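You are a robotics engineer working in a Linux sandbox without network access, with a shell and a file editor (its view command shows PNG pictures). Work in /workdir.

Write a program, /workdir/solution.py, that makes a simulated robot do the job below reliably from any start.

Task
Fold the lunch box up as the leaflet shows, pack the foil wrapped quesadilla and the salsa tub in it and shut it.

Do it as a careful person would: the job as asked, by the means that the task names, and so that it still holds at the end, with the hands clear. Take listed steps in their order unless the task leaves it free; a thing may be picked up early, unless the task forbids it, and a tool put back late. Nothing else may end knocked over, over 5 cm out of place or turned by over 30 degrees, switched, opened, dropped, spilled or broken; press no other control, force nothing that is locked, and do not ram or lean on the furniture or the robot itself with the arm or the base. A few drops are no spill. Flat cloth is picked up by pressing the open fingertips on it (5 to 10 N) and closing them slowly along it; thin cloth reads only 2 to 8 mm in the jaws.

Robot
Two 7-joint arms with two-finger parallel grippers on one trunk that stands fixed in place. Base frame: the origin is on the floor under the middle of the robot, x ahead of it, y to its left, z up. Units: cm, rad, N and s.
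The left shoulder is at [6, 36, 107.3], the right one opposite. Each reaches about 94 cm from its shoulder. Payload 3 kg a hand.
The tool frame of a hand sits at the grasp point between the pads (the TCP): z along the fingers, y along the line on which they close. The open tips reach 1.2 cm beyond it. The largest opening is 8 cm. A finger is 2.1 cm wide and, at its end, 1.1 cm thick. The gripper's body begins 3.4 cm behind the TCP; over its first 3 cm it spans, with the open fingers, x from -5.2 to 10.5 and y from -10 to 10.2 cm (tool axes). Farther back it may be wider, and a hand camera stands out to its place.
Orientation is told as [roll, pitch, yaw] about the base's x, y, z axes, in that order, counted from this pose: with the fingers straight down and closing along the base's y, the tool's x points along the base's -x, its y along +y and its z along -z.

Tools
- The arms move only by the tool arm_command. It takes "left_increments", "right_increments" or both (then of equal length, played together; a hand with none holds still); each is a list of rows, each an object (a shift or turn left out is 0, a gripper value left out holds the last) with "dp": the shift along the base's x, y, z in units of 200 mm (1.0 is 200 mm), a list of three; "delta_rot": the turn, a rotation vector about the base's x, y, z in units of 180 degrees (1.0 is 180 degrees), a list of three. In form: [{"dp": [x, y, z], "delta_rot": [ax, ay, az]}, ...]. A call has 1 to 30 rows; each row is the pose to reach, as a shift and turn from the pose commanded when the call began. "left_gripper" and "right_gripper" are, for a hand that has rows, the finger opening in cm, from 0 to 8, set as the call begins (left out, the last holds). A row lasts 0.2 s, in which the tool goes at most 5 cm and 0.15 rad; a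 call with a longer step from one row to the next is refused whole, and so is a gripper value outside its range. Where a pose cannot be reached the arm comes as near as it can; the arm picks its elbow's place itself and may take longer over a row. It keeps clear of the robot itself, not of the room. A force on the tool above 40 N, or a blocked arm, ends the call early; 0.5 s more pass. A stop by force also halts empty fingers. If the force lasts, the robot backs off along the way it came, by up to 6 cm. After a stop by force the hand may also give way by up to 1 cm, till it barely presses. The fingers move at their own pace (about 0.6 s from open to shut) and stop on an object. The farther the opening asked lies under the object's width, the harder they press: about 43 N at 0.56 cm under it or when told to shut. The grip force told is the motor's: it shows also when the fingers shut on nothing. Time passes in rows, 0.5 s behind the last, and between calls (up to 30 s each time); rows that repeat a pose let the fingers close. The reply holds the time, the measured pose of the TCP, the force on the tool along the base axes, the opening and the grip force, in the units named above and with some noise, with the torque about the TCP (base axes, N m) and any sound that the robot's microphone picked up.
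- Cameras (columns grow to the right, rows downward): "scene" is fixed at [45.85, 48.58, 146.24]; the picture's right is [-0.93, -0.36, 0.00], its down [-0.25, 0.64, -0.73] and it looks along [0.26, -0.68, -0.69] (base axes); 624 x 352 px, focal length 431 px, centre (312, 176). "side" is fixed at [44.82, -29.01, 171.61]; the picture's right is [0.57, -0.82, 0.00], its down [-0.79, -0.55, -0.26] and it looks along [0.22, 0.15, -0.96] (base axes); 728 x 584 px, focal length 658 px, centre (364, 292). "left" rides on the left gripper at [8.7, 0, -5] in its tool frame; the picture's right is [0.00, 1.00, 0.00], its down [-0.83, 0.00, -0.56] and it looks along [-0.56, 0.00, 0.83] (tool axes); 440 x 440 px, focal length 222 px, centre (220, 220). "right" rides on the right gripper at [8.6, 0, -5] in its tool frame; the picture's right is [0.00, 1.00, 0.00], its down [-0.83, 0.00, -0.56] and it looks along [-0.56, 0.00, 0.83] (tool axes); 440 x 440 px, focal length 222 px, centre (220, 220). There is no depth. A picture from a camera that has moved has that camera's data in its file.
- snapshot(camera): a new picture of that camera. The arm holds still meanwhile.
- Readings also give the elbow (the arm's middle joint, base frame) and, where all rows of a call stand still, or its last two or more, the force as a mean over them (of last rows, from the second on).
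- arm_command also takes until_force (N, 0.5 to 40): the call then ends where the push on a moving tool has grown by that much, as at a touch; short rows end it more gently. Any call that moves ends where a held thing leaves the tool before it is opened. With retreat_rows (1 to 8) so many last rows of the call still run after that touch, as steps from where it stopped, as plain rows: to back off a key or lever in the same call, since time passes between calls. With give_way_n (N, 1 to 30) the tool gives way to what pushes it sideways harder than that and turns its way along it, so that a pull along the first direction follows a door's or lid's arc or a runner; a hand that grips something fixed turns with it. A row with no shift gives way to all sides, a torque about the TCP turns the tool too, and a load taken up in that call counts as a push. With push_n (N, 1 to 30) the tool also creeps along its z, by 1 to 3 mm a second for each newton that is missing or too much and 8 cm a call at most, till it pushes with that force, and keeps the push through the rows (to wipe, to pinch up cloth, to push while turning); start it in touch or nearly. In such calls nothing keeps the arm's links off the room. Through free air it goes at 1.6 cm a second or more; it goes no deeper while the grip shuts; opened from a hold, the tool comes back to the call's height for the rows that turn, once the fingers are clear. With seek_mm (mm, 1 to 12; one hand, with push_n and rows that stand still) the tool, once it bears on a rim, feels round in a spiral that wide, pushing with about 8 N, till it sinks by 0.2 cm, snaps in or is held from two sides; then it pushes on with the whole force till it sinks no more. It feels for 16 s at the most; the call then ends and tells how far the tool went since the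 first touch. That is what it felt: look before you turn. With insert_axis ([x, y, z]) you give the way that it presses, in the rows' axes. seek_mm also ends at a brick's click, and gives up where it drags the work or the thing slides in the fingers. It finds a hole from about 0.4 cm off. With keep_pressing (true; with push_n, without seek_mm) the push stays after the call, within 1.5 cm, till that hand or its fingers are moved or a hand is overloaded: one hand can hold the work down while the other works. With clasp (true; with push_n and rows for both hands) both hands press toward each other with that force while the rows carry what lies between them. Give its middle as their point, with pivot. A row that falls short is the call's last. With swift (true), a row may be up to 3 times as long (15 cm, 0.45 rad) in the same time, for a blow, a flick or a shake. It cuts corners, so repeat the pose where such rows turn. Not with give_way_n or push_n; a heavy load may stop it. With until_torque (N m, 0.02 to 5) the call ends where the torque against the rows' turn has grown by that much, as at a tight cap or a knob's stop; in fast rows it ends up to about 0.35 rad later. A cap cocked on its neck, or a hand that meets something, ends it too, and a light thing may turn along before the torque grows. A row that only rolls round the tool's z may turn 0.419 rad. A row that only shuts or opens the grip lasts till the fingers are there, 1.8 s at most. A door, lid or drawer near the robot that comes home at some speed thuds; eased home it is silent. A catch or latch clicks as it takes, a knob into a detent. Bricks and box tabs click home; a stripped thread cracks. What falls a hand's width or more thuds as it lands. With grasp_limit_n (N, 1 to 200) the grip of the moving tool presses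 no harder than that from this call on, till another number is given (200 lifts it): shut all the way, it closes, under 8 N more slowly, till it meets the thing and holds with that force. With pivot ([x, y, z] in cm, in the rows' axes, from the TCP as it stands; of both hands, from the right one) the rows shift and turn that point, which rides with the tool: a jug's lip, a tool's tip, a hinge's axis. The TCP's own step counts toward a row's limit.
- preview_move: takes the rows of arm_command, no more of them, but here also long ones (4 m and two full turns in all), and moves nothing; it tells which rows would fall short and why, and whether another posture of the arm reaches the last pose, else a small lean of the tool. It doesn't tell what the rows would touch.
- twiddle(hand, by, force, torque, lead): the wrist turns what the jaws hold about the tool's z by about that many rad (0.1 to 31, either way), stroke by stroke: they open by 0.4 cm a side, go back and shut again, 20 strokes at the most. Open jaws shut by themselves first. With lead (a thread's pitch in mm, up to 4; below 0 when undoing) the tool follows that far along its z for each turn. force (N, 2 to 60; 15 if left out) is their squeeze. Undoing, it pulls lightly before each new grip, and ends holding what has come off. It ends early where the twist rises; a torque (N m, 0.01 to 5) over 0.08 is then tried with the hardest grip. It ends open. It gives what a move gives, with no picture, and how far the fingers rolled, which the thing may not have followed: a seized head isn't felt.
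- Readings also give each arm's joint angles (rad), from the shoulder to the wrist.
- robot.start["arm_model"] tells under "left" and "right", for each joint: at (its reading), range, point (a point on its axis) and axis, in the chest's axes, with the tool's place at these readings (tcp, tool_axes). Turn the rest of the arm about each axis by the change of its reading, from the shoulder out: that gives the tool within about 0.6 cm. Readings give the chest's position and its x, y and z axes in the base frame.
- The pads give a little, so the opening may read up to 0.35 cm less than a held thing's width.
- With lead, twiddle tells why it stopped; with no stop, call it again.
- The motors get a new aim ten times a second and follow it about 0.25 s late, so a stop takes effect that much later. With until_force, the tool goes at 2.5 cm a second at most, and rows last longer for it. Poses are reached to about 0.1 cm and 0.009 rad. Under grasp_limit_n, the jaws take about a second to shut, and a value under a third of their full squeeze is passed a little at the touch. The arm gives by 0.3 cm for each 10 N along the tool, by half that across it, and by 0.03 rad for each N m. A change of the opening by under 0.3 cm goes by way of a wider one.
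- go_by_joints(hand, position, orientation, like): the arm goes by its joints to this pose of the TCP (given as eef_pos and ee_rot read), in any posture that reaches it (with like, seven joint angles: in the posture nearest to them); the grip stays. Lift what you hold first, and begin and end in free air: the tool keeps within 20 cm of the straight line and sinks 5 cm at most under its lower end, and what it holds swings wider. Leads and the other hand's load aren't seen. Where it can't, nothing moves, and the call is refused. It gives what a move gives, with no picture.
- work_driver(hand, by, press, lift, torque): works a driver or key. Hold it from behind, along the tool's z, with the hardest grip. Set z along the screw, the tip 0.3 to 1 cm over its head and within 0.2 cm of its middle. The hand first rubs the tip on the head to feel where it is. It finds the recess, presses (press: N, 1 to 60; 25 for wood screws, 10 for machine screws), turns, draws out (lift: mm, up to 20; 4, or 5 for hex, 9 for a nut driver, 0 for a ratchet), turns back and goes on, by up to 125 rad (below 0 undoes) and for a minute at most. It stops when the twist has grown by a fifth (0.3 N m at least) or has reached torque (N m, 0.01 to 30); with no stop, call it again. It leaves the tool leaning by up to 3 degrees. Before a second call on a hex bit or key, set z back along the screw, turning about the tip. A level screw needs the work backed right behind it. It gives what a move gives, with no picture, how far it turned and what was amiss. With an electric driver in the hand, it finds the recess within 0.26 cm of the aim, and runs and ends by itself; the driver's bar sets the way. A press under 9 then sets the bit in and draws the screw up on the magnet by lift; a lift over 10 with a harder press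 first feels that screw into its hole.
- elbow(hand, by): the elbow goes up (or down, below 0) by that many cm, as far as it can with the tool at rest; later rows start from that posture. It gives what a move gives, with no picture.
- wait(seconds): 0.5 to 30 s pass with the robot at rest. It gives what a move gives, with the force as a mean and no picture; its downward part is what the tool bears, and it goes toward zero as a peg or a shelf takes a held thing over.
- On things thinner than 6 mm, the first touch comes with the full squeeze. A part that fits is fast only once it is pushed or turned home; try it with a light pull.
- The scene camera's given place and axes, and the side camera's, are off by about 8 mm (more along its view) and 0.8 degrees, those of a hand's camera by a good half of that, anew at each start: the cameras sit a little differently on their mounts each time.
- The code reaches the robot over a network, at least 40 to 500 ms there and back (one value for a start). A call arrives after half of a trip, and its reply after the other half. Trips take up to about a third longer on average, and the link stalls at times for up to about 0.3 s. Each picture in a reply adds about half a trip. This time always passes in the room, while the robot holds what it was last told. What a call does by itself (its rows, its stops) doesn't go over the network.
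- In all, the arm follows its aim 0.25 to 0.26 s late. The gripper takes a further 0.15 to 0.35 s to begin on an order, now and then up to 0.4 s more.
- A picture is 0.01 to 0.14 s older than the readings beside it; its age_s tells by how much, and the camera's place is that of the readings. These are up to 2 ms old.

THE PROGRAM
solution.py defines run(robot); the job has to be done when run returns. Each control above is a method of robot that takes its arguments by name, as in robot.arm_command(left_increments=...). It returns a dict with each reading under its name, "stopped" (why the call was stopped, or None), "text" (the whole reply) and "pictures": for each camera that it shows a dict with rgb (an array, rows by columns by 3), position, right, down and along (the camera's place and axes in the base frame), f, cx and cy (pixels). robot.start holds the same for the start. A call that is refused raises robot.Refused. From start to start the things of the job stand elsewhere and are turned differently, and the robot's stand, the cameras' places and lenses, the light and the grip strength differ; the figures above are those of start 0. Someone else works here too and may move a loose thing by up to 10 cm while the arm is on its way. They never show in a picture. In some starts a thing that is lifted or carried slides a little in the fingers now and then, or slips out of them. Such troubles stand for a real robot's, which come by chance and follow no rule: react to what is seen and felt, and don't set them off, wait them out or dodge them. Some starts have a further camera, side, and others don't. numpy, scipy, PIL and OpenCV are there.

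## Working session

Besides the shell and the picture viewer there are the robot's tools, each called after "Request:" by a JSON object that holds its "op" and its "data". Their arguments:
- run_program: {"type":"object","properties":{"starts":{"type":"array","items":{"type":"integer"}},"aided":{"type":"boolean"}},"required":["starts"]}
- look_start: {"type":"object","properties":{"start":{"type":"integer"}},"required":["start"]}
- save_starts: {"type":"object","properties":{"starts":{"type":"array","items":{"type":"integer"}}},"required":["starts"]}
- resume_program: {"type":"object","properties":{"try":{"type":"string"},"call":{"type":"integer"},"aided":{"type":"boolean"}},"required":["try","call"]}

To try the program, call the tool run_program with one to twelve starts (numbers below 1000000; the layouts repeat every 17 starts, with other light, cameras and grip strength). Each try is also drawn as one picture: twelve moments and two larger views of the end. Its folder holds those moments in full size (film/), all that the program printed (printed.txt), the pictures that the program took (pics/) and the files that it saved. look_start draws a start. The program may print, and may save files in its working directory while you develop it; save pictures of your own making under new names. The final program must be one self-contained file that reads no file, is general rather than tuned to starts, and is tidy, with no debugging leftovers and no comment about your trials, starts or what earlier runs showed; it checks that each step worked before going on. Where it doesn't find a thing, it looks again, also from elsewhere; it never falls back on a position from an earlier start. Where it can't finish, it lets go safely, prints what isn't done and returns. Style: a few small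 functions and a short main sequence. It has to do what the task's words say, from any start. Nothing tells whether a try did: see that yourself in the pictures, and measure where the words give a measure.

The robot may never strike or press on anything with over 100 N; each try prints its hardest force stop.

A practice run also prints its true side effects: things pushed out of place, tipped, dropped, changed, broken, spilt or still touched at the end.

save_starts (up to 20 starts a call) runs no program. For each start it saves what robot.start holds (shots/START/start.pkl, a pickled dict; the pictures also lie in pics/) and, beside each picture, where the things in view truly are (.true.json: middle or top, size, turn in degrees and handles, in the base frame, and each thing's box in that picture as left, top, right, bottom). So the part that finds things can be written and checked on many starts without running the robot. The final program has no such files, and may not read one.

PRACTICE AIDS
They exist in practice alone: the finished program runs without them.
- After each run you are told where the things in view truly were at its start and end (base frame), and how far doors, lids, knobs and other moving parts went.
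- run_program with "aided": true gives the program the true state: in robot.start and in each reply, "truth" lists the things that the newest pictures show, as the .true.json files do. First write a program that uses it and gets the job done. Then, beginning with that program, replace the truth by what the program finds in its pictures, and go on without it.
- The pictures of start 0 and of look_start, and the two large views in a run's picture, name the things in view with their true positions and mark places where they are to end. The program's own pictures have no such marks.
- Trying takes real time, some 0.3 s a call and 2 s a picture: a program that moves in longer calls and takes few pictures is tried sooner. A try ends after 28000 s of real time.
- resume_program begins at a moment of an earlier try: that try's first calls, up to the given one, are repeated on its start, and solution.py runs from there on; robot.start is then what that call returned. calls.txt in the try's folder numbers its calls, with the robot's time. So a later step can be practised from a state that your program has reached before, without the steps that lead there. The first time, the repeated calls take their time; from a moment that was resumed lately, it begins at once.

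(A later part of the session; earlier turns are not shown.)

Request:
{"op": "run_program", "data": {"starts": [114,115,116,117,118,119,120,121,122,123,124,125]}}

```text
start 114: the program crashed; ended at 678 s after 408 calls; force stops 0; side effects: none; picture: runs/119_start114/film.png
truly, at the start (base frame, cm): lunch box middle [48.9, -0.8, 74.1], turned -123.0 degrees; foil wrapped quesadilla middle [49.1, -41.9, 74.8], turned 27.0 degrees; lunch box inside top [49.2, -1.0, 74.3], turned -123.0 degrees; salsa tub middle [51.5, -23.0, 75.0], turned -61.0 degrees; lunch box left outer wall middle [54.8, 8.4, 74.1], turned to -0.0 degrees (shut 90.0, open 0.0); lunch box left front ear middle [48.1, 12.0, 74.1], turned to -0.0 degrees (shut 90.0, open 0.0); lunch box left wall top middle [56.4, 10.8, 74.1], turned to 0.0 degrees (shut 90.0, open 0.0); lunch box left inner wall middle [58.0, 13.1, 74.1], turned to 0.0 degrees (shut 90.0, open 0.0); lunch box left back ear middle [60.9, 3.6, 74.1], turned to 0.0 degrees (shut 90.0, open 0.0); lunch box front wall middle [42.4, 3.5, 74.1], turned to 0.0 degrees (shut 90.0, open 0.0); red lid middle [55.6, 26.2, 75.2], turned 90.0 degrees; lunch box back wall middle [55.4, -5.0, 74.1], turned to -0.0 degrees (shut 90.0, open 0.0); green lid middle [46.8, 26.2, 75.2], turned 90.0 degrees; lunch box left lid wing middle [66.8, -1.7, 74.1], turned to 0.0 degrees (shut 90.0, open 0.0); lunch box right inner wall middle [39.8, -14.7, 74.1], turned to 0.0 degrees (shut 90.0, open 0.0); white lid middle [38.0, 26.2, 75.2], turned 90.0 degrees
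truly, at the end (base frame, cm): lunch box middle [49.1, -5.1, 74.1], turned -87.0 degrees; foil wrapped quesadilla middle [50.2, -7.1, 75.1], turned -2.0 degrees; lunch box inside top [49.5, -5.1, 74.3], turned -87.0 degrees; salsa tub middle [48.0, -23.8, 75.0], turned -61.0 degrees; lunch box tuck flap middle [55.6, -4.7, 91.6], turned to 0.9 degrees (shut 90.0, open 0.0); lunch box left lid wing middle [54.6, 4.3, 84.4], turned to 0.9 degrees (shut 90.0, open 0.0); lunch box lid middle [55.1, -4.7, 84.3], turned to 0.4 degrees (shut 90.0, open 0.0); lunch box left wall top middle [48.7, 2.9, 79.2], turned to 92.9 degrees (shut 90.0, open 0.0); lunch box right lid wing middle [55.6, -13.8, 84.4], turned to 0.9 degrees (shut 90.0, open 0.0); lunch box left outer wall middle [48.6, 3.3, 76.7], turned to 89.4 degrees (shut 90.0, open 0.0); lunch box left back ear middle [51.8, 3.1, 76.7], turned to 89.4 degrees (shut 90.0, open 0.0); lunch box left inner wall middle [48.7, 2.5, 76.7], turned to 86.3 degrees (shut 90.0, open 0.0); lunch box left front ear middle [45.6, 2.7, 76.7], turned to 89.4 degrees (shut 90.0, open 0.0); lunch box right wall top middle [49.6, -13.1, 79.2], turned to 91.2 degrees (shut 90.0, open 0.0); lunch box back wall middle [54.5, -4.8, 76.7], turned to 85.7 degrees (shut 90.0, open 0.0); lunch box right outer wall middle [49.6, -13.4, 76.7], turned to 89.4 degrees (shut 90.0, open 0.0)
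truly, parts that move: lunch box left outer wall turns from 90 (shut) to 0 (open) degrees: -0 at the start, -0.1 to 90.5 on the way, 89.4 at the end; lunch box left front ear turns from 90 (shut) to 0 (open) degrees: -0 at the start, -0.4 to 163.7 on the way, 89.4 at the end; lunch box left wall top turns from 90 (shut) to 0 (open) degrees: 0 at the start, -0.2 to 98.1 on the way, 92.9 at the end; lunch box left inner wall turns from 90 (shut) to 0 (open) degrees: 0 at the start, 0 to 100.8 on the way, 86.3 at the end; lunch box left back ear turns from 90 (shut) to 0 (open) degrees: 0 at the start, -3.1 to 161.7 on the way, 89.4 at the end; lunch box front wall turns from 90 (shut) to 0 (open) degrees: 0 at the start, 0 to 100.4 on the way, 87.4 at the end; lunch box back wall turns from 90 (shut) to 0 (open) degrees: -0 at the start, -0 to 137.7 on the way, 85.7 at the end; lunch box left lid wing turns from 90 (shut) to 0 (open) degrees: 0 at the start, 0 to 2.2 on the way, 0.9 at the end
Traceback (most recent call last):
  File "solution.py", line 1463, in run
    problem = attempt(job, *step)
  File "solution.py", line 1580, in attempt
    if RETRY: return _attempt0(job, step, *a)
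                     ~~~~~~~~~^^^^^^^^^^^^^^^
  File "solution.py", line 1449, in attempt
    recover(job)
    ~~~~~~~^^^^^
  File "solution.py", line 1439, in recover
    check(job.sight.find_again(job.box, job.pictures, creases), 'the box is not in sight')
          ~~~~~~~~~~~~~~~~~~~~^^^^^^^^^^^^^^^^^^^^^^^^^^^^^^^^
  File "solution.py", line 1546, in _again
    ok = _again0(self, thing, pictures, creases); B = truebox()
                                                      ~~~~~~~^^
  File "solution.py", line 1483, in truebox
    def truebox(): t = TRUTH['lunch box']; return Frame([*t['centre'][:2], 74.], t['yaw'])
                       ~~~~~^^^^^^^^^^^^^
KeyError: 'lunch box'

start 115: the program ran to its end; ended at 762 s after 448 calls; force stops 0; side effects: none; picture: runs/119_start115/film.png
truly, at the start (base frame, cm): lunch box middle [65.9, -20.0, 74.1], turned 32.0 degrees; foil wrapped quesadilla middle [51.9, -44.6, 74.8], turned -39.0 degrees; lunch box inside top [65.7, -19.6, 74.3], turned 32.0 degrees; salsa tub middle [60.6, -43.4, 75.0], turned -2.0 degrees; lunch box tuck flap middle [53.9, -0.7, 74.1], turned to -0.0 degrees (shut 90.0, open 0.0); lunch box left lid wing middle [50.0, -11.5, 74.1], turned to 0.0 degrees (shut 90.0, open 0.0); lunch box lid middle [57.8, -6.9, 74.1], turned to -0.0 degrees (shut 90.0, open 0.0); white lid middle [48.0, 16.2, 75.2], turned 90.0 degrees; lunch box right lid wing middle [65.4, -2.0, 74.1], turned to 0.0 degrees (shut 90.0, open 0.0); lunch box back wall middle [61.8, -13.3, 74.1], turned to -0.0 degrees (shut 90.0, open 0.0); lunch box left back ear middle [53.2, -18.9, 74.1], turned to 0.0 degrees (shut 90.0, open 0.0); green lid middle [56.8, 16.2, 75.2], turned 90.0 degrees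; lunch box left inner wall middle [51.8, -28.8, 74.1], turned to 0.0 degrees (shut 90.0, open 0.0); lunch box left wall top middle [54.2, -27.3, 74.1], turned to 0.0 degrees (shut 90.0, open 0.0); lunch box right back ear middle [70.6, -8.0, 74.1], turned to 0.0 degrees (shut 90.0, open 0.0); lunch box left front ear middle [61.3, -31.9, 74.1], turned to -0.0 degrees (shut 90.0, open 0.0)
truly, at the end (base frame, cm): lunch box middle [48.7, -5.3, 74.1], turned -88.0 degrees; foil wrapped quesadilla middle [48.7, -7.2, 75.1], turned 1.0 degrees; lunch box inside top [49.1, -5.3, 74.3], turned -88.0 degrees; salsa tub middle [47.8, -2.7, 75.3], turned 0.0 degrees; lunch box lid middle [48.9, -5.3, 79.0], turned to 93.3 degrees (shut 90.0, open 0.0); lunch box right wall top middle [48.9, -13.3, 79.2], turned to 90.8 degrees (shut 90.0, open 0.0); lunch box right lid wing middle [49.1, -12.1, 77.2], turned to 103.3 degrees (shut 90.0, open 0.0); lunch box left wall top middle [48.4, 2.7, 79.2], turned to 93.8 degrees (shut 90.0, open 0.0); lunch box back wall middle [54.0, -5.1, 76.7], turned to 89.3 degrees (shut 90.0, open 0.0); lunch box right inner wall middle [48.9, -12.9, 76.7], turned to 88.4 degrees (shut 90.0, open 0.0); lunch box right back ear middle [51.9, -13.2, 76.6], turned to 89.4 degrees (shut 90.0, open 0.0); lunch box right outer wall middle [48.9, -13.7, 76.7], turned to 89.4 degrees (shut 90.0, open 0.0); lunch box tuck flap middle [43.8, -5.5, 76.6], turned to 85.8 degrees (shut 90.0, open 0.0); lunch box front wall middle [43.3, -5.5, 76.7], turned to 86.5 degrees (shut 90.0, open 0.0); lunch box left lid wing middle [48.7, 1.5, 77.2], turned to 103.3 degrees (shut 90.0, open 0.0); lunch box right front ear middle [45.8, -13.4, 76.7], turned to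 89.4 degrees (shut 90.0, open 0.0)
truly, parts that move: lunch box tuck flap turns from 90 (shut) to 0 (open) degrees: -0 at the start, -0 to 110.2 on the way, 85.8 at the end; lunch box left lid wing turns from 90 (shut) to 0 (open) degrees: 0 at the start, -0.7 to 172 on the way, 103.3 at the end; lunch box lid turns from 90 (shut) to 0 (open) degrees: -0 at the start, -0.3 to 93.4 on the way, 93.3 at the end; lunch box right lid wing turns from 90 (shut) to 0 (open) degrees: 0 at the start, 0 to 172 on the way, 103.3 at the end; lunch box back wall turns from 90 (shut) to 0 (open) degrees: -0 at the start, -0 to 137.6 on the way, 89.3 at the end; lunch box left back ear turns from 90 (shut) to 0 (open) degrees: 0 at the start, -2.9 to 163 on the way, 89.4 at the end; lunch box left inner wall turns from 90 (shut) to 0 (open) degrees: 0 at the start, 0 to 99.2 on the way, 85.4 at the end; lunch box left wall top turns from 90 (shut) to 0 (open) degrees: 0 at the start, -0.2 to 97.1 on the way, 93.8 at the end
The lunch box is folded, packed and shut.

start 116: the program ran to its end; ended at 794 s after 466 calls; force stops 0; side effects: none; picture: runs/119_start116/film.png
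truly, at the start (base frame, cm): lunch box middle [46.8, -7.0, 74.1], turned -74.0 degrees; foil wrapped quesadilla middle [40.9, -37.6, 74.8], turned -6.0 degrees; lunch box inside top [47.2, -6.9, 74.3], turned -74.0 degrees; salsa tub middle [51.3, -33.1, 75.0], turned -116.0 degrees; lunch box left back ear middle [51.3, 5.0, 74.1], turned to 0.0 degrees (shut 90.0, open 0.0); lunch box left outer wall middle [43.8, 3.5, 74.1], turned to -0.0 degrees (shut 90.0, open 0.0); lunch box left wall top middle [43.0, 6.3, 74.1], turned to 0.0 degrees (shut 90.0, open 0.0); lunch box left inner wall middle [42.2, 9.0, 74.1], turned to 0.0 degrees (shut 90.0, open 0.0); lunch box left lid wing middle [59.3, 6.0, 74.1], turned to 0.0 degrees (shut 90.0, open 0.0); lunch box back wall middle [54.3, -4.8, 74.1], turned to -0.0 degrees (shut 90.0, open 0.0); lunch box left front ear middle [36.6, 0.8, 74.1], turned to -0.0 degrees (shut 90.0, open 0.0); red lid middle [50.6, 21.2, 75.2], turned 90.0 degrees; green lid middle [41.8, 21.2, 75.2], turned 90.0 degrees; lunch box lid middle [61.7, -2.7, 74.1], turned to -0.0 degrees (shut 90.0, open 0.0); lunch box front wall middle [39.4, -9.1, 74.1], turned to 0.0 degrees (shut 90.0, open 0.0); white lid middle [33.0, 21.2, 75.2], turned 90.0 degrees
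truly, at the end (base frame, cm): lunch box middle [48.9, -5.4, 74.1], turned -87.0 degrees; foil wrapped quesadilla middle [49.1, -7.3, 75.1], turned 3.0 degrees; lunch box inside top [49.3, -5.4, 74.3], turned -87.0 degrees; salsa tub middle [48.2, -2.8, 75.3], turned -112.0 degrees; lunch box lid middle [49.1, -5.4, 79.0], turned to 93.8 degrees (shut 90.0, open 0.0); lunch box right wall top middle [49.3, -13.4, 79.3], turned to 90.0 degrees (shut 90.0, open 0.0); lunch box right lid wing middle [49.4, -12.1, 77.2], turned to 103.2 degrees (shut 90.0, open 0.0); lunch box left wall top middle [48.5, 2.6, 79.2], turned to 92.8 degrees (shut 90.0, open 0.0); lunch box back wall middle [54.2, -5.1, 76.7], turned to 88.8 degrees (shut 90.0, open 0.0); lunch box right inner wall middle [49.2, -13.0, 76.8], turned to 89.2 degrees (shut 90.0, open 0.0); lunch box right back ear middle [52.3, -13.2, 76.6], turned to 89.4 degrees (shut 90.0, open 0.0); lunch box right outer wall middle [49.3, -13.7, 76.7], turned to 89.4 degrees (shut 90.0, open 0.0); lunch box tuck flap middle [44.0, -5.6, 76.6], turned to 85.3 degrees (shut 90.0, open 0.0); lunch box left lid wing middle [48.8, 1.4, 77.2], turned to 103.3 degrees (shut 90.0, open 0.0); lunch box front wall middle [43.5, -5.6, 76.7], turned to 86.7 degrees (shut 90.0, open 0.0); lunch box right front ear middle [46.1, -13.5, 76.7], turned to 89.4 degrees (shut 90.0, open 0.0)
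truly, parts that move: lunch box left back ear turns from 90 (shut) to 0 (open) degrees: 0 at the start, -2.7 to 161.4 on the way, 89.4 at the end; lunch box left outer wall turns from 90 (shut) to 0 (open) degrees: -0 at the start, -0.2 to 90.5 on the way, 89.4 at the end; lunch box left wall top turns from 90 (shut) to 0 (open) degrees: 0 at the start, -0.2 to 98.6 on the way, 92.8 at the end; lunch box left inner wall turns from 90 (shut) to 0 (open) degrees: 0 at the start, 0 to 109.8 on the way, 86.4 at the end; lunch box left lid wing turns from 90 (shut) to 0 (open) degrees: 0 at the start, 0 to 172 on the way, 103.3 at the end; lunch box back wall turns from 90 (shut) to 0 (open) degrees: -0 at the start, -0 to 137.5 on the way, 88.8 at the end; lunch box left front ear turns from 90 (shut) to 0 (open) degrees: -0 at the start, -0.3 to 165.5 on the way, 89.4 at the end; lunch box lid turns from 90 (shut) to 0 (open) degrees: -0 at the start, -0.4 to 93.8 on the way, 93.8 at the end
The lunch box is folded, packed and shut.

start 117: the program ran to its end; ended at 740 s after 475 calls; force stops 0; side effects: none; picture: runs/119_start117/film.png
truly, at the start (base frame, cm): lunch box middle [61.4, -16.3, 74.1], turned 15.0 degrees; foil wrapped quesadilla middle [46.3, -39.7, 74.8], turned 166.0 degrees; lunch box inside top [61.3, -15.9, 74.3], turned 15.0 degrees; salsa tub middle [57.3, -42.5, 75.0], turned 18.0 degrees; lunch box lid middle [57.4, -1.4, 74.1], turned to -0.0 degrees (shut 90.0, open 0.0); lunch box back wall middle [59.4, -8.8, 74.1], turned to -0.0 degrees (shut 90.0, open 0.0); lunch box left lid wing middle [48.6, -3.6, 74.1], turned to 0.0 degrees (shut 90.0, open 0.0); lunch box tuck flap middle [55.5, 5.6, 74.1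], turned to -0.0 degrees (shut 90.0, open 0.0); lunch box right lid wing middle [66.1, 1.1, 74.1], turned to 0.0 degrees (shut 90.0, open 0.0); lunch box left back ear middle [49.5, -11.6, 74.1], turned to 0.0 degrees (shut 90.0, open 0.0); lunch box right back ear middle [69.3, -6.2, 74.1], turned to 0.0 degrees (shut 90.0, open 0.0); lunch box left front ear middle [53.5, -26.4, 74.1], turned to -0.0 degrees (shut 90.0, open 0.0); lunch box left outer wall middle [50.9, -19.1, 74.1], turned to -0.0 degrees (shut 90.0, open 0.0); green lid middle [56.8, 16.2, 75.2], turned 90.0 degrees; lunch box right outer wall middle [71.9, -13.5, 74.1], turned to -0.0 degrees (shut 90.0, open 0.0); lunch box left wall top middle [48.1, -19.9, 74.1], turned to 0.0 degrees (shut 90.0, open 0.0)
truly, at the end (base frame, cm): lunch box middle [49.1, -5.4, 74.1], turned -87.0 degrees; foil wrapped quesadilla middle [49.3, -7.4, 75.1], turned -175.0 degrees; lunch box inside top [49.5, -5.4, 74.3], turned -87.0 degrees; salsa tub middle [48.2, -2.6, 75.3], turned 27.0 degrees; lunch box lid middle [49.1, -5.4, 79.0], turned to 91.1 degrees (shut 90.0, open 0.0); lunch box right wall top middle [49.5, -13.4, 79.2], turned to 90.7 degrees (shut 90.0, open 0.0); lunch box right lid wing middle [49.4, -12.2, 77.2], turned to 103.2 degrees (shut 90.0, open 0.0); lunch box left wall top middle [48.7, 2.6, 79.2], turned to 93.7 degrees (shut 90.0, open 0.0); lunch box back wall middle [54.3, -5.2, 76.7], turned to 91.5 degrees (shut 90.0, open 0.0); lunch box right inner wall middle [49.5, -13.1, 76.7], turned to 88.5 degrees (shut 90.0, open 0.0); lunch box right outer wall middle [49.5, -13.8, 76.7], turned to 89.4 degrees (shut 90.0, open 0.0); lunch box right back ear middle [52.4, -13.3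, 76.5], turned to 89.5 degrees (shut 90.0, open 0.0); lunch box tuck flap middle [44.1, -5.7, 76.6], turned to 88.3 degrees (shut 90.0, open 0.0); lunch box front wall middle [43.7, -5.7, 76.7], turned to 87.0 degrees (shut 90.0, open 0.0); lunch box right front ear middle [46.4, -13.6, 76.7], turned to 89.4 degrees (shut 90.0, open 0.0); lunch box left lid wing middle [48.7, 1.3, 77.2], turned to 103.2 degrees (shut 90.0, open 0.0)
truly, parts that move: lunch box lid turns from 90 (shut) to 0 (open) degrees: -0 at the start, -0.4 to 91.1 on the way, 91.1 at the end; lunch box back wall turns from 90 (shut) to 0 (open) degrees: -0 at the start, -0.1 to 137.6 on the way, 91.5 at the end; lunch box left lid wing turns from 90 (shut) to 0 (open) degrees: 0 at the start, 0 to 172 on the way, 103.2 at the end; lunch box tuck flap turns from 90 (shut) to 0 (open) degrees: -0 at the start, -0 to 115.3 on the way, 88.3 at the end; lunch box right lid wing turns from 90 (shut) to 0 (open) degrees: 0 at the start, 0 to 172 on the way, 103.2 at the end; lunch box left back ear turns from 90 (shut) to 0 (open) degrees: 0 at the start, -2.9 to 161.2 on the way, 89.5 at the end; lunch box right back ear turns from 90 (shut) to 0 (open) degrees: 0 at the start, -1.1 to 152.1 on the way, 89.5 at the end; lunch box left front ear turns from 90 (shut) to 0 (open) degrees: -0 at the start, -0.2 to 166.9 on the way, 89.4 at the end
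The lunch box is folded, packed and shut.

start 118: the program crashed; ended at 111 s after 62 calls; force stops 0; side effects: none; picture: runs/119_start118/film.png
truly, at the start (base frame, cm): lunch box middle [43.2, -2.8, 74.1], turned -134.0 degrees; foil wrapped quesadilla middle [43.6, -36.3, 74.8], turned 92.0 degrees; lunch box inside top [43.5, -3.1, 74.3], turned -134.0 degrees; salsa tub middle [51.1, -50.4, 75.0], turned -33.0 degrees; lunch box leaflet middle [78.6, -10.5, 87.3], turned -92.0 degrees; lunch box left lid wing middle [60.7, -7.0, 74.1], turned to 0.0 degrees (shut 90.0, open 0.0); lunch box left back ear middle [55.9, -0.7, 74.1], turned to 0.0 degrees (shut 90.0, open 0.0); lunch box lid middle [54.4, -13.5, 74.1], turned to -0.0 degrees (shut 90.0, open 0.0); lunch box back wall middle [48.9, -8.2, 74.1], turned to -0.0 degrees (shut 90.0, open 0.0); lunch box left outer wall middle [50.8, 5.1, 74.1], turned to -0.0 degrees (shut 90.0, open 0.0); lunch box left wall top middle [52.8, 7.2, 74.1], turned to 0.0 degrees (shut 90.0, open 0.0); lunch box left inner wall middle [54.7, 9.2, 74.1], turned to 0.0 degrees (shut 90.0, open 0.0); lunch box tuck flap middle [59.7, -18.5, 74.1], turned to -0.0 degrees (shut 90.0, open 0.0); lunch box left front ear middle [44.8, 9.9, 74.1], turned to -0.0 degrees (shut 90.0, open 0.0); lunch box right lid wing middle [48.2, -20.1, 74.1], turned to 0.0 degrees (shut 90.0, open 0.0); lunch box right back ear middle [41.7, -15.5, 74.1], turned to 0.0 degrees (shut 90.0, open 0.0)
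truly, at the end (base frame, cm): lunch box middle [43.3, -2.8, 74.2], turned -134.0 degrees; foil wrapped quesadilla middle [43.6, -36.2, 74.8], turned 92.0 degrees; lunch box inside top [43.5, -3.1, 74.3], turned -134.0 degrees; salsa tub middle [51.1, -50.4, 75.0], turned -33.0 degrees; lunch box left wall top middle [52.8, 7.2, 74.2], turned to -0.0 degrees (shut 90.0, open 0.0); lunch box left outer wall middle [50.8, 5.1, 74.2], turned to 0.0 degrees (shut 90.0, open 0.0); lunch box left inner wall middle [54.7, 9.2, 74.2], turned to -0.0 degrees (shut 90.0, open 0.0); lunch box left front ear middle [44.8, 9.9, 74.2], turned to -0.0 degrees (shut 90.0, open 0.0); lunch box right lid wing middle [48.3, -20.1, 74.2], turned to 0.1 degrees (shut 90.0, open 0.0); red lid middle [50.6, 21.2, 75.2], turned 90.0 degrees; lunch box left back ear middle [55.9, -0.7, 74.2], turned to -0.0 degrees (shut 90.0, open 0.0); green lid middle [41.8, 21.2, 75.2], turned 90.0 degrees; lunch box front wall middle [37.6, 2.6, 74.2], turned to -0.0 degrees (shut 90.0, open 0.0); lunch box tuck flap middle [59.7, -18.5, 74.2], turned to 0.0 degrees (shut 90.0, open 0.0); lunch box right back ear middle [41.7, -15.5, 74.2], turned to 0.1 degrees (shut 90.0, open 0.0); lunch box lid middle [54.4, -13.5, 74.1], turned to 0.0 degrees (shut 90.0, open 0.0)
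truly, parts that move: lunch box left lid wing turns from 90 (shut) to 0 (open) degrees: 0 at the start, 0 to 0 on the way, 0 at the end; lunch box left back ear turns from 90 (shut) to 0 (open) degrees: 0 at the start, 0 to 0 on the way, -0 at the end; lunch box lid turns from 90 (shut) to 0 (open) degrees: -0 at the start, -0 to -0 on the way, 0 at the end; lunch box back wall turns from 90 (shut) to 0 (open) degrees: -0 at the start, -0 to -0 on the way, -0 at the end; lunch box left outer wall turns from 90 (shut) to 0 (open) degrees: -0 at the start, -0 to -0 on the way, 0 at the end; lunch box left wall top turns from 90 (shut) to 0 (open) degrees: 0 at the start, 0 to 0 on the way, -0 at the end; lunch box left inner wall turns from 90 (shut) to 0 (open) degrees: 0 at the start, 0 to 0 on the way, -0 at the end; lunch box tuck flap turns from 90 (shut) to 0 (open) degrees: -0 at the start, -0 to -0 on the way, 0 at the end
Traceback (most recent call last):
  File "solution.py", line 1463, in run
    problem = attempt(job, *step)
  File "solution.py", line 1580, in attempt
    if RETRY: return _attempt0(job, step, *a)
                     ~~~~~~~~~^^^^^^^^^^^^^^^
  File "solution.py", line 1449, in attempt
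    recover(job)
    ~~~~~~~^^^^^
  File "solution.py", line 1439, in recover
    check(job.sight.find_again(job.box, job.pictures, creases), 'the box is not in sight')
          ~~~~~~~~~~~~~~~~~~~~^^^^^^^^^^^^^^^^^^^^^^^^^^^^^^^^
  File "solution.py", line 1546, in _again
    ok = _again0(self, thing, pictures, creases); B = truebox()
                                                      ~~~~~~~^^
  File "solution.py", line 1483, in truebox
    def truebox(): t = TRUTH['lunch box']; return Frame([*t['centre'][:2], 74.], t['yaw'])
                       ~~~~~^^^^^^^^^^^^^
KeyError: 'lunch box'

start 119: the program ran to its end; ended at 809 s after 458 calls; force stops 0; side effects: none; picture: runs/119_start119/film.png
truly, at the start (base frame, cm): lunch box middle [60.2, -11.8, 74.1], turned -30.0 degrees; foil wrapped quesadilla middle [49.3, -31.8, 74.8], turned 155.0 degrees; lunch box inside top [60.4, -11.5, 74.3], turned -30.0 degrees; salsa tub middle [67.8, -35.3, 75.0], turned -77.0 degrees; lunch box left inner wall middle [45.8, -3.5, 74.1], turned to 0.0 degrees (shut 90.0, open 0.0); lunch box left wall top middle [48.2, -4.9, 74.1], turned to 0.0 degrees (shut 90.0, open 0.0); lunch box left back ear middle [55.1, 0.0, 74.1], turned to 0.0 degrees (shut 90.0, open 0.0); lunch box left outer wall middle [50.7, -6.4, 74.1], turned to -0.0 degrees (shut 90.0, open 0.0); lunch box left lid wing middle [60.2, 6.2, 74.1], turned to 0.0 degrees (shut 90.0, open 0.0); lunch box left front ear middle [47.4, -13.3, 74.1], turned to -0.0 degrees (shut 90.0, open 0.0); white lid middle [48.0, 26.2, 75.2], turned 90.0 degrees; green lid middle [56.8, 26.2, 75.2], turned 90.0 degrees; lunch box back wall middle [64.1, -5.1, 74.1], turned to -0.0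 degrees (shut 90.0, open 0.0); lunch box front wall middle [56.3, -18.5, 74.1], turned to 0.0 degrees (shut 90.0, open 0.0); lunch box lid middle [67.9, 1.5, 74.1], turned to -0.0 degrees (shut 90.0, open 0.0); guacamole cup middle [48.0, 34.8, 75.7], turned 90.0 degrees
truly, at the end (base frame, cm): lunch box middle [48.8, -5.3, 74.1], turned -88.0 degrees; foil wrapped quesadilla middle [49.0, -7.4, 75.1], turned -177.0 degrees; lunch box inside top [49.2, -5.3, 74.3], turned -88.0 degrees; salsa tub middle [48.0, -2.7, 75.3], turned -75.0 degrees; lunch box lid middle [49.2, -5.3, 79.0], turned to 94.5 degrees (shut 90.0, open 0.0); lunch box right wall top middle [49.1, -13.3, 79.2], turned to 90.6 degrees (shut 90.0, open 0.0); lunch box left wall top middle [48.6, 2.7, 79.2], turned to 93.3 degrees (shut 90.0, open 0.0); lunch box right lid wing middle [49.3, -12.1, 77.2], turned to 103.3 degrees (shut 90.0, open 0.0); lunch box back wall middle [54.2, -5.1, 76.7], turned to 88.1 degrees (shut 90.0, open 0.0); lunch box right inner wall middle [49.1, -12.9, 76.7], turned to 88.6 degrees (shut 90.0, open 0.0); lunch box right back ear middle [52.1, -13.2, 76.6], turned to 89.4 degrees (shut 90.0, open 0.0); lunch box right outer wall middle [49.1, -13.6, 76.7], turned to 89.4 degrees (shut 90.0, open 0.0); lunch box tuck flap middle [44.0, -5.4, 76.6], turned to 84.5 degrees (shut 90.0, open 0.0); lunch box left lid wing middle [48.9, 1.5, 77.2], turned to 103.3 degrees (shut 90.0, open 0.0); lunch box front wall middle [43.4, -5.4, 76.7], turned to 86.3 degrees (shut 90.0, open 0.0); lunch box right front ear middle [45.9, -13.4, 76.7], turned to 89.4 degrees (shut 90.0, open 0.0)
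truly, parts that move: lunch box left inner wall turns from 90 (shut) to 0 (open) degrees: 0 at the start, 0 to 109.9 on the way, 85.9 at the end; lunch box left wall top turns from 90 (shut) to 0 (open) degrees: 0 at the start, -0.3 to 98.5 on the way, 93.3 at the end; lunch box left back ear turns from 90 (shut) to 0 (open) degrees: 0 at the start, -2.9 to 159.6 on the way, 89.4 at the end; lunch box left outer wall turns from 90 (shut) to 0 (open) degrees: -0 at the start, -0.1 to 90.5 on the way, 89.4 at the end; lunch box left lid wing turns from 90 (shut) to 0 (open) degrees: 0 at the start, 0 to 172 on the way, 103.3 at the end; lunch box left front ear turns from 90 (shut) to 0 (open) degrees: -0 at the start, -0.3 to 166.3 on the way, 89.4 at the end; lunch box back wall turns from 90 (shut) to 0 (open) degrees: -0 at the start, -0.1 to 137.6 on the way, 88.1 at the end; lunch box front wall turns from 90 (shut) to 0 (open) degrees: 0 at the start, 0 to 100.7 on the way, 86.3 at the end
The lunch box is folded, packed and shut.

start 120: the program ran to its end; ended at 741 s after 465 calls; force stops 0; side effects: none; picture: runs/119_start120/film.png
truly, at the start (base frame, cm): lunch box middle [59.1, -9.8, 74.1], turned -133.0 degrees; foil wrapped quesadilla middle [65.5, -37.3, 74.8], turned 148.0 degrees; lunch box inside top [59.4, -10.1, 74.3], turned -133.0 degrees; salsa tub middle [50.9, -36.2, 75.0], turned 120.0 degrees; lunch box left inner wall middle [70.5, 2.3, 74.1], turned to 0.0 degrees (shut 90.0, open 0.0); lunch box left wall top middle [68.6, 0.2, 74.1], turned to 0.0 degrees (shut 90.0, open 0.0); lunch box left front ear middle [60.6, 2.9, 74.1], turned to -0.0 degrees (shut 90.0, open 0.0); lunch box left outer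 wall middle [66.6, -1.9, 74.1], turned to -0.0 degrees (shut 90.0, open 0.0); red lid middle [65.6, 26.2, 75.2], turned 90.0 degrees; lunch box left back ear middle [71.7, -7.6, 74.1], turned to 0.0 degrees (shut 90.0, open 0.0); lunch box front wall middle [53.5, -4.5, 74.1], turned to 0.0 degrees (shut 90.0, open 0.0); green lid middle [56.8, 26.2, 75.2], turned 90.0 degrees; lunch box back wall middle [64.8, -15.2, 74.1], turned to -0.0 degrees (shut 90.0, open 0.0); lunch box left lid wing middle [76.6, -13.9, 74.1], turned to 0.0 degrees (shut 90.0, open 0.0); sour cream cup middle [65.6, 34.8, 75.7], turned 90.0 degrees; white lid middle [48.0, 26.2, 75.2], turned 90.0 degrees
truly, at the end (base frame, cm): lunch box middle [48.9, -5.2, 74.1], turned -89.0 degrees; foil wrapped quesadilla middle [49.0, -7.2, 75.1], turned -178.0 degrees; lunch box inside top [49.3, -5.2, 74.3], turned -89.0 degrees; salsa tub middle [48.3, -2.5, 75.3], turned 121.0 degrees; lunch box lid middle [49.2, -5.2, 79.0], turned to 94.8 degrees (shut 90.0, open 0.0); lunch box right wall top middle [49.0, -13.2, 79.3], turned to 90.5 degrees (shut 90.0, open 0.0); lunch box right lid wing middle [49.3, -11.9, 77.2], turned to 103.2 degrees (shut 90.0, open 0.0); lunch box left wall top middle [48.7, 2.9, 79.2], turned to 93.7 degrees (shut 90.0, open 0.0); lunch box back wall middle [54.2, -5.1, 76.7], turned to 87.8 degrees (shut 90.0, open 0.0); lunch box right inner wall middle [49.0, -12.8, 76.7], turned to 88.7 degrees (shut 90.0, open 0.0); lunch box right back ear middle [52.1, -13.1, 76.7], turned to 89.4 degrees (shut 90.0, open 0.0); lunch box right outer wall middle [49.0, -13.5, 76.7], turned to 89.4 degrees (shut 90.0, open 0.0); lunch box tuck flap middle [44.1, -5.3, 76.6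], turned to 84.1 degrees (shut 90.0, open 0.0); lunch box left lid wing middle [49.1, 1.6, 77.2], turned to 103.3 degrees (shut 90.0, open 0.0); lunch box right front ear middle [45.9, -13.2, 76.7], turned to 89.4 degrees (shut 90.0, open 0.0); lunch box front wall middle [43.5, -5.3, 76.7], turned to 86.6 degrees (shut 90.0, open 0.0)
truly, parts that move: lunch box left inner wall turns from 90 (shut) to 0 (open) degrees: 0 at the start, 0 to 100.3 on the way, 85.5 at the end; lunch box left wall top turns from 90 (shut) to 0 (open) degrees: 0 at the start, -0.2 to 98.3 on the way, 93.7 at the end; lunch box left front ear turns from 90 (shut) to 0 (open) degrees: -0 at the start, -0.2 to 161.5 on the way, 89.4 at the end; lunch box left outer wall turns from 90 (shut) to 0 (open) degrees: -0 at the start, -0.1 to 90.5 on the way, 89.5 at the end; lunch box left back ear turns from 90 (shut) to 0 (open) degrees: 0 at the start, -3 to 159.5 on the way, 89.4 at the end; lunch box front wall turns from 90 (shut) to 0 (open) degrees: 0 at the start, 0 to 99.5 on the way, 86.6 at the end; lunch box back wall turns from 90 (shut) to 0 (open) degrees: -0 at the start, -0 to 137.6 on the way, 87.8 at the end; lunch box left lid wing turns from 90 (shut) to 0 (open) degrees: 0 at the start, 0 to 172 on the way, 103.3 at the end
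The lunch box is folded, packed and shut.

start 121: the program ran to its end; ended at 721 s after 441 calls; force stops 0; side effects: none; picture: runs/119_start121/film.png
truly, at the start (base frame, cm): lunch box middle [47.2, -6.7, 74.1], turned -146.0 degrees; foil wrapped quesadilla middle [38.5, -27.4, 74.8], turned -10.0 degrees; lunch box inside top [47.4, -7.0, 74.3], turned -146.0 degrees; salsa tub middle [52.3, -42.9, 75.0], turned 6.0 degrees; lunch box left outer wall middle [56.2, -0.7, 74.1], turned to -0.0 degrees (shut 90.0, open 0.0); lunch box left wall top middle [58.6, 0.9, 74.1], turned to 0.0 degrees (shut 90.0, open 0.0); lunch box left inner wall middle [61.0, 2.5, 74.1], turned to 0.0 degrees (shut 90.0, open 0.0); lunch box left front ear middle [51.5, 5.4, 74.1], turned to -0.0 degrees (shut 90.0, open 0.0); lunch box left back ear middle [59.9, -7.4, 74.1], turned to 0.0 degrees (shut 90.0, open 0.0); lunch box front wall middle [42.9, -0.2, 74.1], turned to 0.0 degrees (shut 90.0, open 0.0); lunch box back wall middle [51.5, -13.2, 74.1], turned to -0.0 degrees (shut 90.0, open 0.0); lunch box left lid wing middle [63.3, -14.7, 74.1], turned to 0.0 degrees (shut 90.0, open 0.0); lunch box right lid wing middle [48.2, -24.6, 74.1], turned to 0.0 degrees (shut 90.0, open 0.0); lunch box lid middle [55.7, -19.6, 74.1], turned to -0.0 degrees (shut 90.0, open 0.0); lunch box right outer wall middle [38.1, -12.7, 74.1], turned to -0.0 degrees (shut 90.0, open 0.0); lunch box right front ear middle [34.4, -6.0, 74.1], turned to -0.0 degrees (shut 90.0, open 0.0)
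truly, at the end (base frame, cm): lunch box middle [48.7, -5.1, 74.1], turned -87.0 degrees; foil wrapped quesadilla middle [48.6, -7.1, 75.1], turned 1.0 degrees; lunch box inside top [49.1, -5.1, 74.3], turned -87.0 degrees; salsa tub middle [47.5, -2.6, 75.3], turned 50.0 degrees; lunch box lid middle [48.8, -5.1, 79.0], turned to 92.5 degrees (shut 90.0, open 0.0); lunch box right wall top middle [49.0, -13.1, 79.3], turned to 90.0 degrees (shut 90.0, open 0.0); lunch box right lid wing middle [49.1, -11.8, 77.2], turned to 103.2 degrees (shut 90.0, open 0.0); lunch box left wall top middle [48.3, 2.9, 79.2], turned to 93.6 degrees (shut 90.0, open 0.0); lunch box back wall middle [53.9, -4.8, 76.7], turned to 90.1 degrees (shut 90.0, open 0.0); lunch box right inner wall middle [49.0, -12.7, 76.8], turned to 89.2 degrees (shut 90.0, open 0.0); lunch box right outer wall middle [49.1, -13.4, 76.7], turned to 89.4 degrees (shut 90.0, open 0.0); lunch box right back ear middle [52.0, -12.9, 76.6], turned to 89.4 degrees (shut 90.0, open 0.0); lunch box tuck flap middle [43.8, -5.3, 76.6], turned to 86.7 degrees (shut 90.0, open 0.0); lunch box right front ear middle [45.9, -13.2, 76.7], turned to 89.4 degrees (shut 90.0, open 0.0); lunch box front wall middle [43.3, -5.3, 76.7], turned to 86.0 degrees (shut 90.0, open 0.0); lunch box left lid wing middle [48.5, 1.7, 77.2], turned to 103.2 degrees (shut 90.0, open 0.0)
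truly, parts that move: lunch box left outer wall turns from 90 (shut) to 0 (open) degrees: -0 at the start, -0.1 to 90.5 on the way, 89.4 at the end; lunch box left wall top turns from 90 (shut) to 0 (open) degrees: 0 at the start, -0.2 to 98 on the way, 93.6 at the end; lunch box left inner wall turns from 90 (shut) to 0 (open) degrees: 0 at the start, -0.1 to 111.4 on the way, 85.6 at the end; lunch box left front ear turns from 90 (shut) to 0 (open) degrees: -0 at the start, -0.2 to 163.8 on the way, 89.4 at the end; lunch box left back ear turns from 90 (shut) to 0 (open) degrees: 0 at the start, -3 to 161.4 on the way, 89.4 at the end; lunch box front wall turns from 90 (shut) to 0 (open) degrees: 0 at the start, 0 to 100.2 on the way, 86 at the end; lunch box back wall turns from 90 (shut) to 0 (open) degrees: -0 at the start, -0 to 137.7 on the way, 90.1 at the end; lunch box left lid wing turns from 90 (shut) to 0 (open) degrees: 0 at the start, 0 to 172 on the way, 103.2 at the end
The lunch box is folded, packed and shut.

start 122: the program ran to its end; ended at 741 s after 461 calls; force stops 0; side effects: none; picture: runs/119_start122/film.png
truly, at the start (base frame, cm): lunch box middle [56.2, -9.9, 74.1], turned -32.0 degrees; foil wrapped quesadilla middle [47.5, -27.1, 74.8], turned -76.0 degrees; lunch box inside top [56.4, -9.5, 74.3], turned -32.0 degrees; salsa tub middle [55.1, -38.1, 75.0], turned 59.0 degrees; lunch box left inner wall middle [42.2, -1.0, 74.1], turned to 0.0 degrees (shut 90.0, open 0.0); lunch box left wall top middle [44.5, -2.5, 74.1], turned to 0.0 degrees (shut 90.0, open 0.0); lunch box right front ear middle [60.8, -21.8, 74.1], turned to -0.0 degrees (shut 90.0, open 0.0); lunch box left outer wall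 middle [47.0, -4.0, 74.1], turned to -0.0 degrees (shut 90.0, open 0.0); lunch box left back ear middle [51.6, 2.1, 74.1], turned to 0.0 degrees (shut 90.0, open 0.0); lunch box front wall middle [52.1, -16.4, 74.1], turned to 0.0 degrees (shut 90.0, open 0.0); lunch box left front ear middle [43.4, -10.9, 74.1], turned to -0.0 degrees (shut 90.0, open 0.0); white lid middle [43.0, 21.2, 75.2], turned 90.0 degrees; lunch box left lid wing middle [56.9, 8.1, 74.1], turned to 0.0 degrees (shut 90.0, open 0.0); green lid middle [51.8, 21.2, 75.2], turned 90.0 degrees; lunch box back wall middle [60.4, -3.2, 74.1], turned to -0.0 degrees (shut 90.0, open 0.0); lunch box right wall top middle [67.9, -17.2, 74.1], turned to 0.0 degrees (shut 90.0, open 0.0)
truly, at the end (base frame, cm): lunch box middle [48.7, -5.2, 74.1], turned -85.0 degrees; foil wrapped quesadilla middle [49.1, -7.2, 75.1], turned 4.0 degrees; lunch box inside top [49.1, -5.2, 74.3], turned -85.0 degrees; salsa tub middle [47.7, -2.7, 75.3], turned 65.0 degrees; lunch box lid middle [49.2, -5.2, 79.0], turned to 95.6 degrees (shut 90.0, open 0.0); lunch box right wall top middle [49.4, -13.2, 79.3], turned to 90.5 degrees (shut 90.0, open 0.0); lunch box right lid wing middle [49.7, -11.9, 77.2], turned to 103.2 degrees (shut 90.0, open 0.0); lunch box left wall top middle [48.1, 2.8, 79.2], turned to 91.9 degrees (shut 90.0, open 0.0); lunch box back wall middle [54.1, -4.8, 76.7], turned to 86.9 degrees (shut 90.0, open 0.0); lunch box right inner wall middle [49.4, -12.8, 76.7], turned to 88.7 degrees (shut 90.0, open 0.0); lunch box right back ear middle [52.5, -12.9, 76.7], turned to 89.4 degrees (shut 90.0, open 0.0); lunch box right outer wall middle [49.5, -13.6, 76.7], turned to 89.4 degrees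 (shut 90.0, open 0.0); lunch box tuck flap middle [44.0, -5.6, 76.6], turned to 83.1 degrees (shut 90.0, open 0.0); lunch box right front ear middle [46.3, -13.5, 76.7], turned to 89.4 degrees (shut 90.0, open 0.0); lunch box left lid wing middle [48.6, 1.6, 77.2], turned to 103.2 degrees (shut 90.0, open 0.0); lunch box front wall middle [43.3, -5.7, 76.7], turned to 86.2 degrees (shut 90.0, open 0.0)
truly, parts that move: lunch box left inner wall turns from 90 (shut) to 0 (open) degrees: 0 at the start, 0 to 110.2 on the way, 87.2 at the end; lunch box left wall top turns from 90 (shut) to 0 (open) degrees: 0 at the start, -0.2 to 98.9 on the way, 91.9 at the end; lunch box right front ear turns from 90 (shut) to 0 (open) degrees: -0 at the start, -0 to 168.8 on the way, 89.4 at the end; lunch box left outer wall turns from 90 (shut) to 0 (open) degrees: -0 at the start, -0.3 to 90.5 on the way, 89.4 at the end; lunch box left back ear turns from 90 (shut) to 0 (open) degrees: 0 at the start, -3 to 160.9 on the way, 89.4 at the end; lunch box front wall turns from 90 (shut) to 0 (open) degrees: 0 at the start, 0 to 100.2 on the way, 86.2 at the end; lunch box left front ear turns from 90 (shut) to 0 (open) degrees: -0 at the start, -0.3 to 166.3 on the way, 89.4 at the end; lunch box left lid wing turns from 90 (shut) to 0 (open) degrees: 0 at the start, 0 to 172 on the way, 103.2 at the end
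The lunch box is folded, packed and shut.

start 123: the program ran to its end; ended at 732 s after 448 calls; force stops 0; side effects: none; picture: runs/119_start123/film.png
truly, at the start (base frame, cm): lunch box middle [53.4, -12.3, 74.1], turned -100.0 degrees; foil wrapped quesadilla middle [69.6, -37.6, 74.8], turned 62.0 degrees; lunch box inside top [53.8, -12.3, 74.3], turned -100.0 degrees; salsa tub middle [60.9, -30.7, 75.0], turned -96.0 degrees; lunch box right inner wall middle [50.4, -28.6, 74.1], turned to 0.0 degrees (shut 90.0, open 0.0); lunch box right wall top middle [50.9, -25.8, 74.1], turned to 0.0 degrees (shut 90.0, open 0.0); lunch box right front ear middle [44.0, -21.0, 74.1], turned to -0.0 degrees (shut 90.0, open 0.0); lunch box right outer wall middle [51.4, -23.0, 74.1], turned to -0.0 degrees (shut 90.0, open 0.0); lunch box left back ear middle [62.8, -3.6, 74.1], turned to 0.0 degrees (shut 90.0, open 0.0); lunch box right back ear middle [59.0, -23.8, 74.1], turned to 0.0 degrees (shut 90.0, open 0.0); lunch box left inner wall middle [56.4, 4.1, 74.1], turned to 0.0 degrees (shut 90.0, open 0.0); lunch box left wall top middle [55.9, 1.3, 74.1], turned to 0.0 degrees (shut 90.0, open 0.0); lunch box left outer wall middle [55.4, -1.6, 74.1], turned to -0.0 degrees (shut 90.0, open 0.0); lunch box left lid wing middle [70.3, -6.2, 74.1], turned to 0.0 degrees (shut 90.0, open 0.0); lunch box front wall middle [45.7, -10.9, 74.1], turned to 0.0 degrees (shut 90.0, open 0.0); lunch box left front ear middle [47.7, -0.8, 74.1], turned to -0.0 degrees (shut 90.0, open 0.0)
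truly, at the end (base frame, cm): lunch box middle [49.2, -5.2, 74.1], turned -87.0 degrees; foil wrapped quesadilla middle [49.4, -7.1, 75.1], turned 3.0 degrees; lunch box inside top [49.6, -5.1, 74.3], turned -87.0 degrees; salsa tub middle [48.1, -2.7, 75.3], turned -93.0 degrees; lunch box lid middle [49.4, -5.2, 79.0], turned to 92.3 degrees (shut 90.0, open 0.0); lunch box right wall top middle [49.7, -13.2, 79.3], turned to 89.1 degrees (shut 90.0, open 0.0); lunch box right lid wing middle [49.8, -11.9, 77.2], turned to 103.2 degrees (shut 90.0, open 0.0); lunch box left wall top middle [48.8, 2.8, 79.2], turned to 93.6 degrees (shut 90.0, open 0.0); lunch box back wall middle [54.5, -4.9, 76.7], turned to 90.3 degrees (shut 90.0, open 0.0); lunch box right inner wall middle [49.7, -12.8, 76.8], turned to 90.1 degrees (shut 90.0, open 0.0); lunch box right outer wall middle [49.7, -13.5, 76.7], turned to 89.4 degrees (shut 90.0, open 0.0); lunch box right back ear middle [52.7, -13.0, 76.6], turned to 89.4 degrees (shut 90.0, open 0.0); lunch box tuck flap middle [44.3, -5.5, 76.6], turned to 87.0 degrees (shut 90.0, open 0.0); lunch box front wall middle [43.9, -5.5, 76.7], turned to 87.0 degrees (shut 90.0, open 0.0); lunch box right front ear middle [46.6, -13.4, 76.7], turned to 89.4 degrees (shut 90.0, open 0.0); lunch box left lid wing middle [49.0, 1.6, 77.2], turned to 103.3 degrees (shut 90.0, open 0.0)
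truly, parts that move: lunch box right inner wall turns from 90 (shut) to 0 (open) degrees: 0 at the start, 0 to 113.3 on the way, 90.1 at the end; lunch box right wall top turns from 90 (shut) to 0 (open) degrees: 0 at the start, 0 to 90.9 on the way, 89.1 at the end; lunch box right front ear turns from 90 (shut) to 0 (open) degrees: -0 at the start, -0 to 165.7 on the way, 89.4 at the end; lunch box right outer wall turns from 90 (shut) to 0 (open) degrees: -0 at the start, -0 to 90.5 on the way, 89.4 at the end; lunch box left back ear turns from 90 (shut) to 0 (open) degrees: 0 at the start, -2.7 to 162 on the way, 89.4 at the end; lunch box right back ear turns from 90 (shut) to 0 (open) degrees: 0 at the start, -1.2 to 150.9 on the way, 89.4 at the end; lunch box left inner wall turns from 90 (shut) to 0 (open) degrees: 0 at the start, 0 to 98.4 on the way, 85.6 at the end; lunch box left wall top turns from 90 (shut) to 0 (open) degrees: 0 at the start, -0.2 to 98.7 on the way, 93.6 at the end
The lunch box is folded, packed and shut.

start 124: the program ran to its end; ended at 699 s after 449 calls; force stops 0; side effects: none; picture: runs/119_start124/film.png
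truly, at the start (base frame, cm): lunch box middle [50.2, -5.8, 74.1], turned -100.0 degrees; foil wrapped quesadilla middle [52.9, -38.6, 74.8], turned -56.0 degrees; lunch box inside top [50.6, -5.9, 74.3], turned -100.0 degrees; salsa tub middle [71.7, -26.1, 75.0], turned -157.0 degrees; lunch box left front ear middle [44.5, 5.7, 74.1], turned to -0.0 degrees (shut 90.0, open 0.0); lunch box left outer wall middle [52.1, 4.9, 74.1], turned to -0.0 degrees (shut 90.0, open 0.0); lunch box left wall top middle [52.6, 7.8, 74.1], turned to 0.0 degrees (shut 90.0, open 0.0); lunch box left inner wall middle [53.1, 10.6, 74.1], turned to 0.0 degrees (shut 90.0, open 0.0); lunch box left back ear middle [59.6, 3.0, 74.1], turned to 0.0 degrees (shut 90.0, open 0.0); lunch box front wall middle [42.5, -4.4, 74.1], turned to 0.0 degrees (shut 90.0, open 0.0); white lid middle [48.0, 21.2, 75.2], turned 90.0 degrees; green lid middle [56.8, 21.2, 75.2], turned 90.0 degrees; lunch box back wall middle [57.9, -7.2, 74.1], turned to -0.0 degrees (shut 90.0, open 0.0); lunch box left lid wing middle [67.1, 0.3, 74.1], turned to 0.0 degrees (shut 90.0, open 0.0); lunch box right front ear middle [40.8, -14.5, 74.1], turned to -0.0 degrees (shut 90.0, open 0.0); guacamole cup middle [48.0, 29.8, 75.7], turned 90.0 degrees
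truly, at the end (base frame, cm): lunch box middle [49.3, -5.2, 74.1], turned -86.0 degrees; foil wrapped quesadilla middle [49.5, -7.3, 75.1], turned 4.0 degrees; lunch box inside top [49.7, -5.2, 74.3], turned -86.0 degrees; salsa tub middle [48.3, -2.7, 75.3], turned -152.0 degrees; lunch box lid middle [49.4, -5.2, 79.0], turned to 92.0 degrees (shut 90.0, open 0.0); lunch box right wall top middle [49.8, -13.2, 79.3], turned to 90.3 degrees (shut 90.0, open 0.0); lunch box right lid wing middle [49.8, -11.9, 77.2], turned to 103.2 degrees (shut 90.0, open 0.0); lunch box left wall top middle [48.7, 2.8, 79.2], turned to 93.8 degrees (shut 90.0, open 0.0); lunch box back wall middle [54.5, -4.8, 76.7], turned to 90.6 degrees (shut 90.0, open 0.0); lunch box right inner wall middle [49.8, -12.8, 76.7], turned to 88.9 degrees (shut 90.0, open 0.0); lunch box right outer wall middle [49.8, -13.5, 76.7], turned to 89.4 degrees (shut 90.0, open 0.0); lunch box right back ear middle [52.7, -13.0, 76.5], turned to 89.4 degrees (shut 90.0, open 0.0); lunch box tuck flap middle [44.3, -5.5, 76.6], turned to 87.3 degrees (shut 90.0, open 0.0); lunch box right front ear middle [46.7, -13.4, 76.7], turned to 89.4 degrees (shut 90.0, open 0.0); lunch box front wall middle [43.9, -5.5, 76.7], turned to 86.3 degrees (shut 90.0, open 0.0); lunch box left lid wing middle [48.9, 1.6, 77.2], turned to 103.2 degrees (shut 90.0, open 0.0)
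truly, parts that move: lunch box left front ear turns from 90 (shut) to 0 (open) degrees: -0 at the start, -0.4 to 165.4 on the way, 89.4 at the end; lunch box left outer wall turns from 90 (shut) to 0 (open) degrees: -0 at the start, -0.2 to 90.5 on the way, 89.4 at the end; lunch box left wall top turns from 90 (shut) to 0 (open) degrees: 0 at the start, -0.3 to 99.1 on the way, 93.8 at the end; lunch box left inner wall turns from 90 (shut) to 0 (open) degrees: 0 at the start, 0 to 108.7 on the way, 85.4 at the end; lunch box left back ear turns from 90 (shut) to 0 (open) degrees: 0 at the start, -2.8 to 160 on the way, 89.4 at the end; lunch box front wall turns from 90 (shut) to 0 (open) degrees: 0 at the start, -0.1 to 101.1 on the way, 86.3 at the end; lunch box back wall turns from 90 (shut) to 0 (open) degrees: -0 at the start, -0 to 137.5 on the way, 90.6 at the end; lunch box left lid wing turns from 90 (shut) to 0 (open) degrees: 0 at the start, 0 to 172 on the way, 103.2 at the end
The lunch box is folded, packed and shut.

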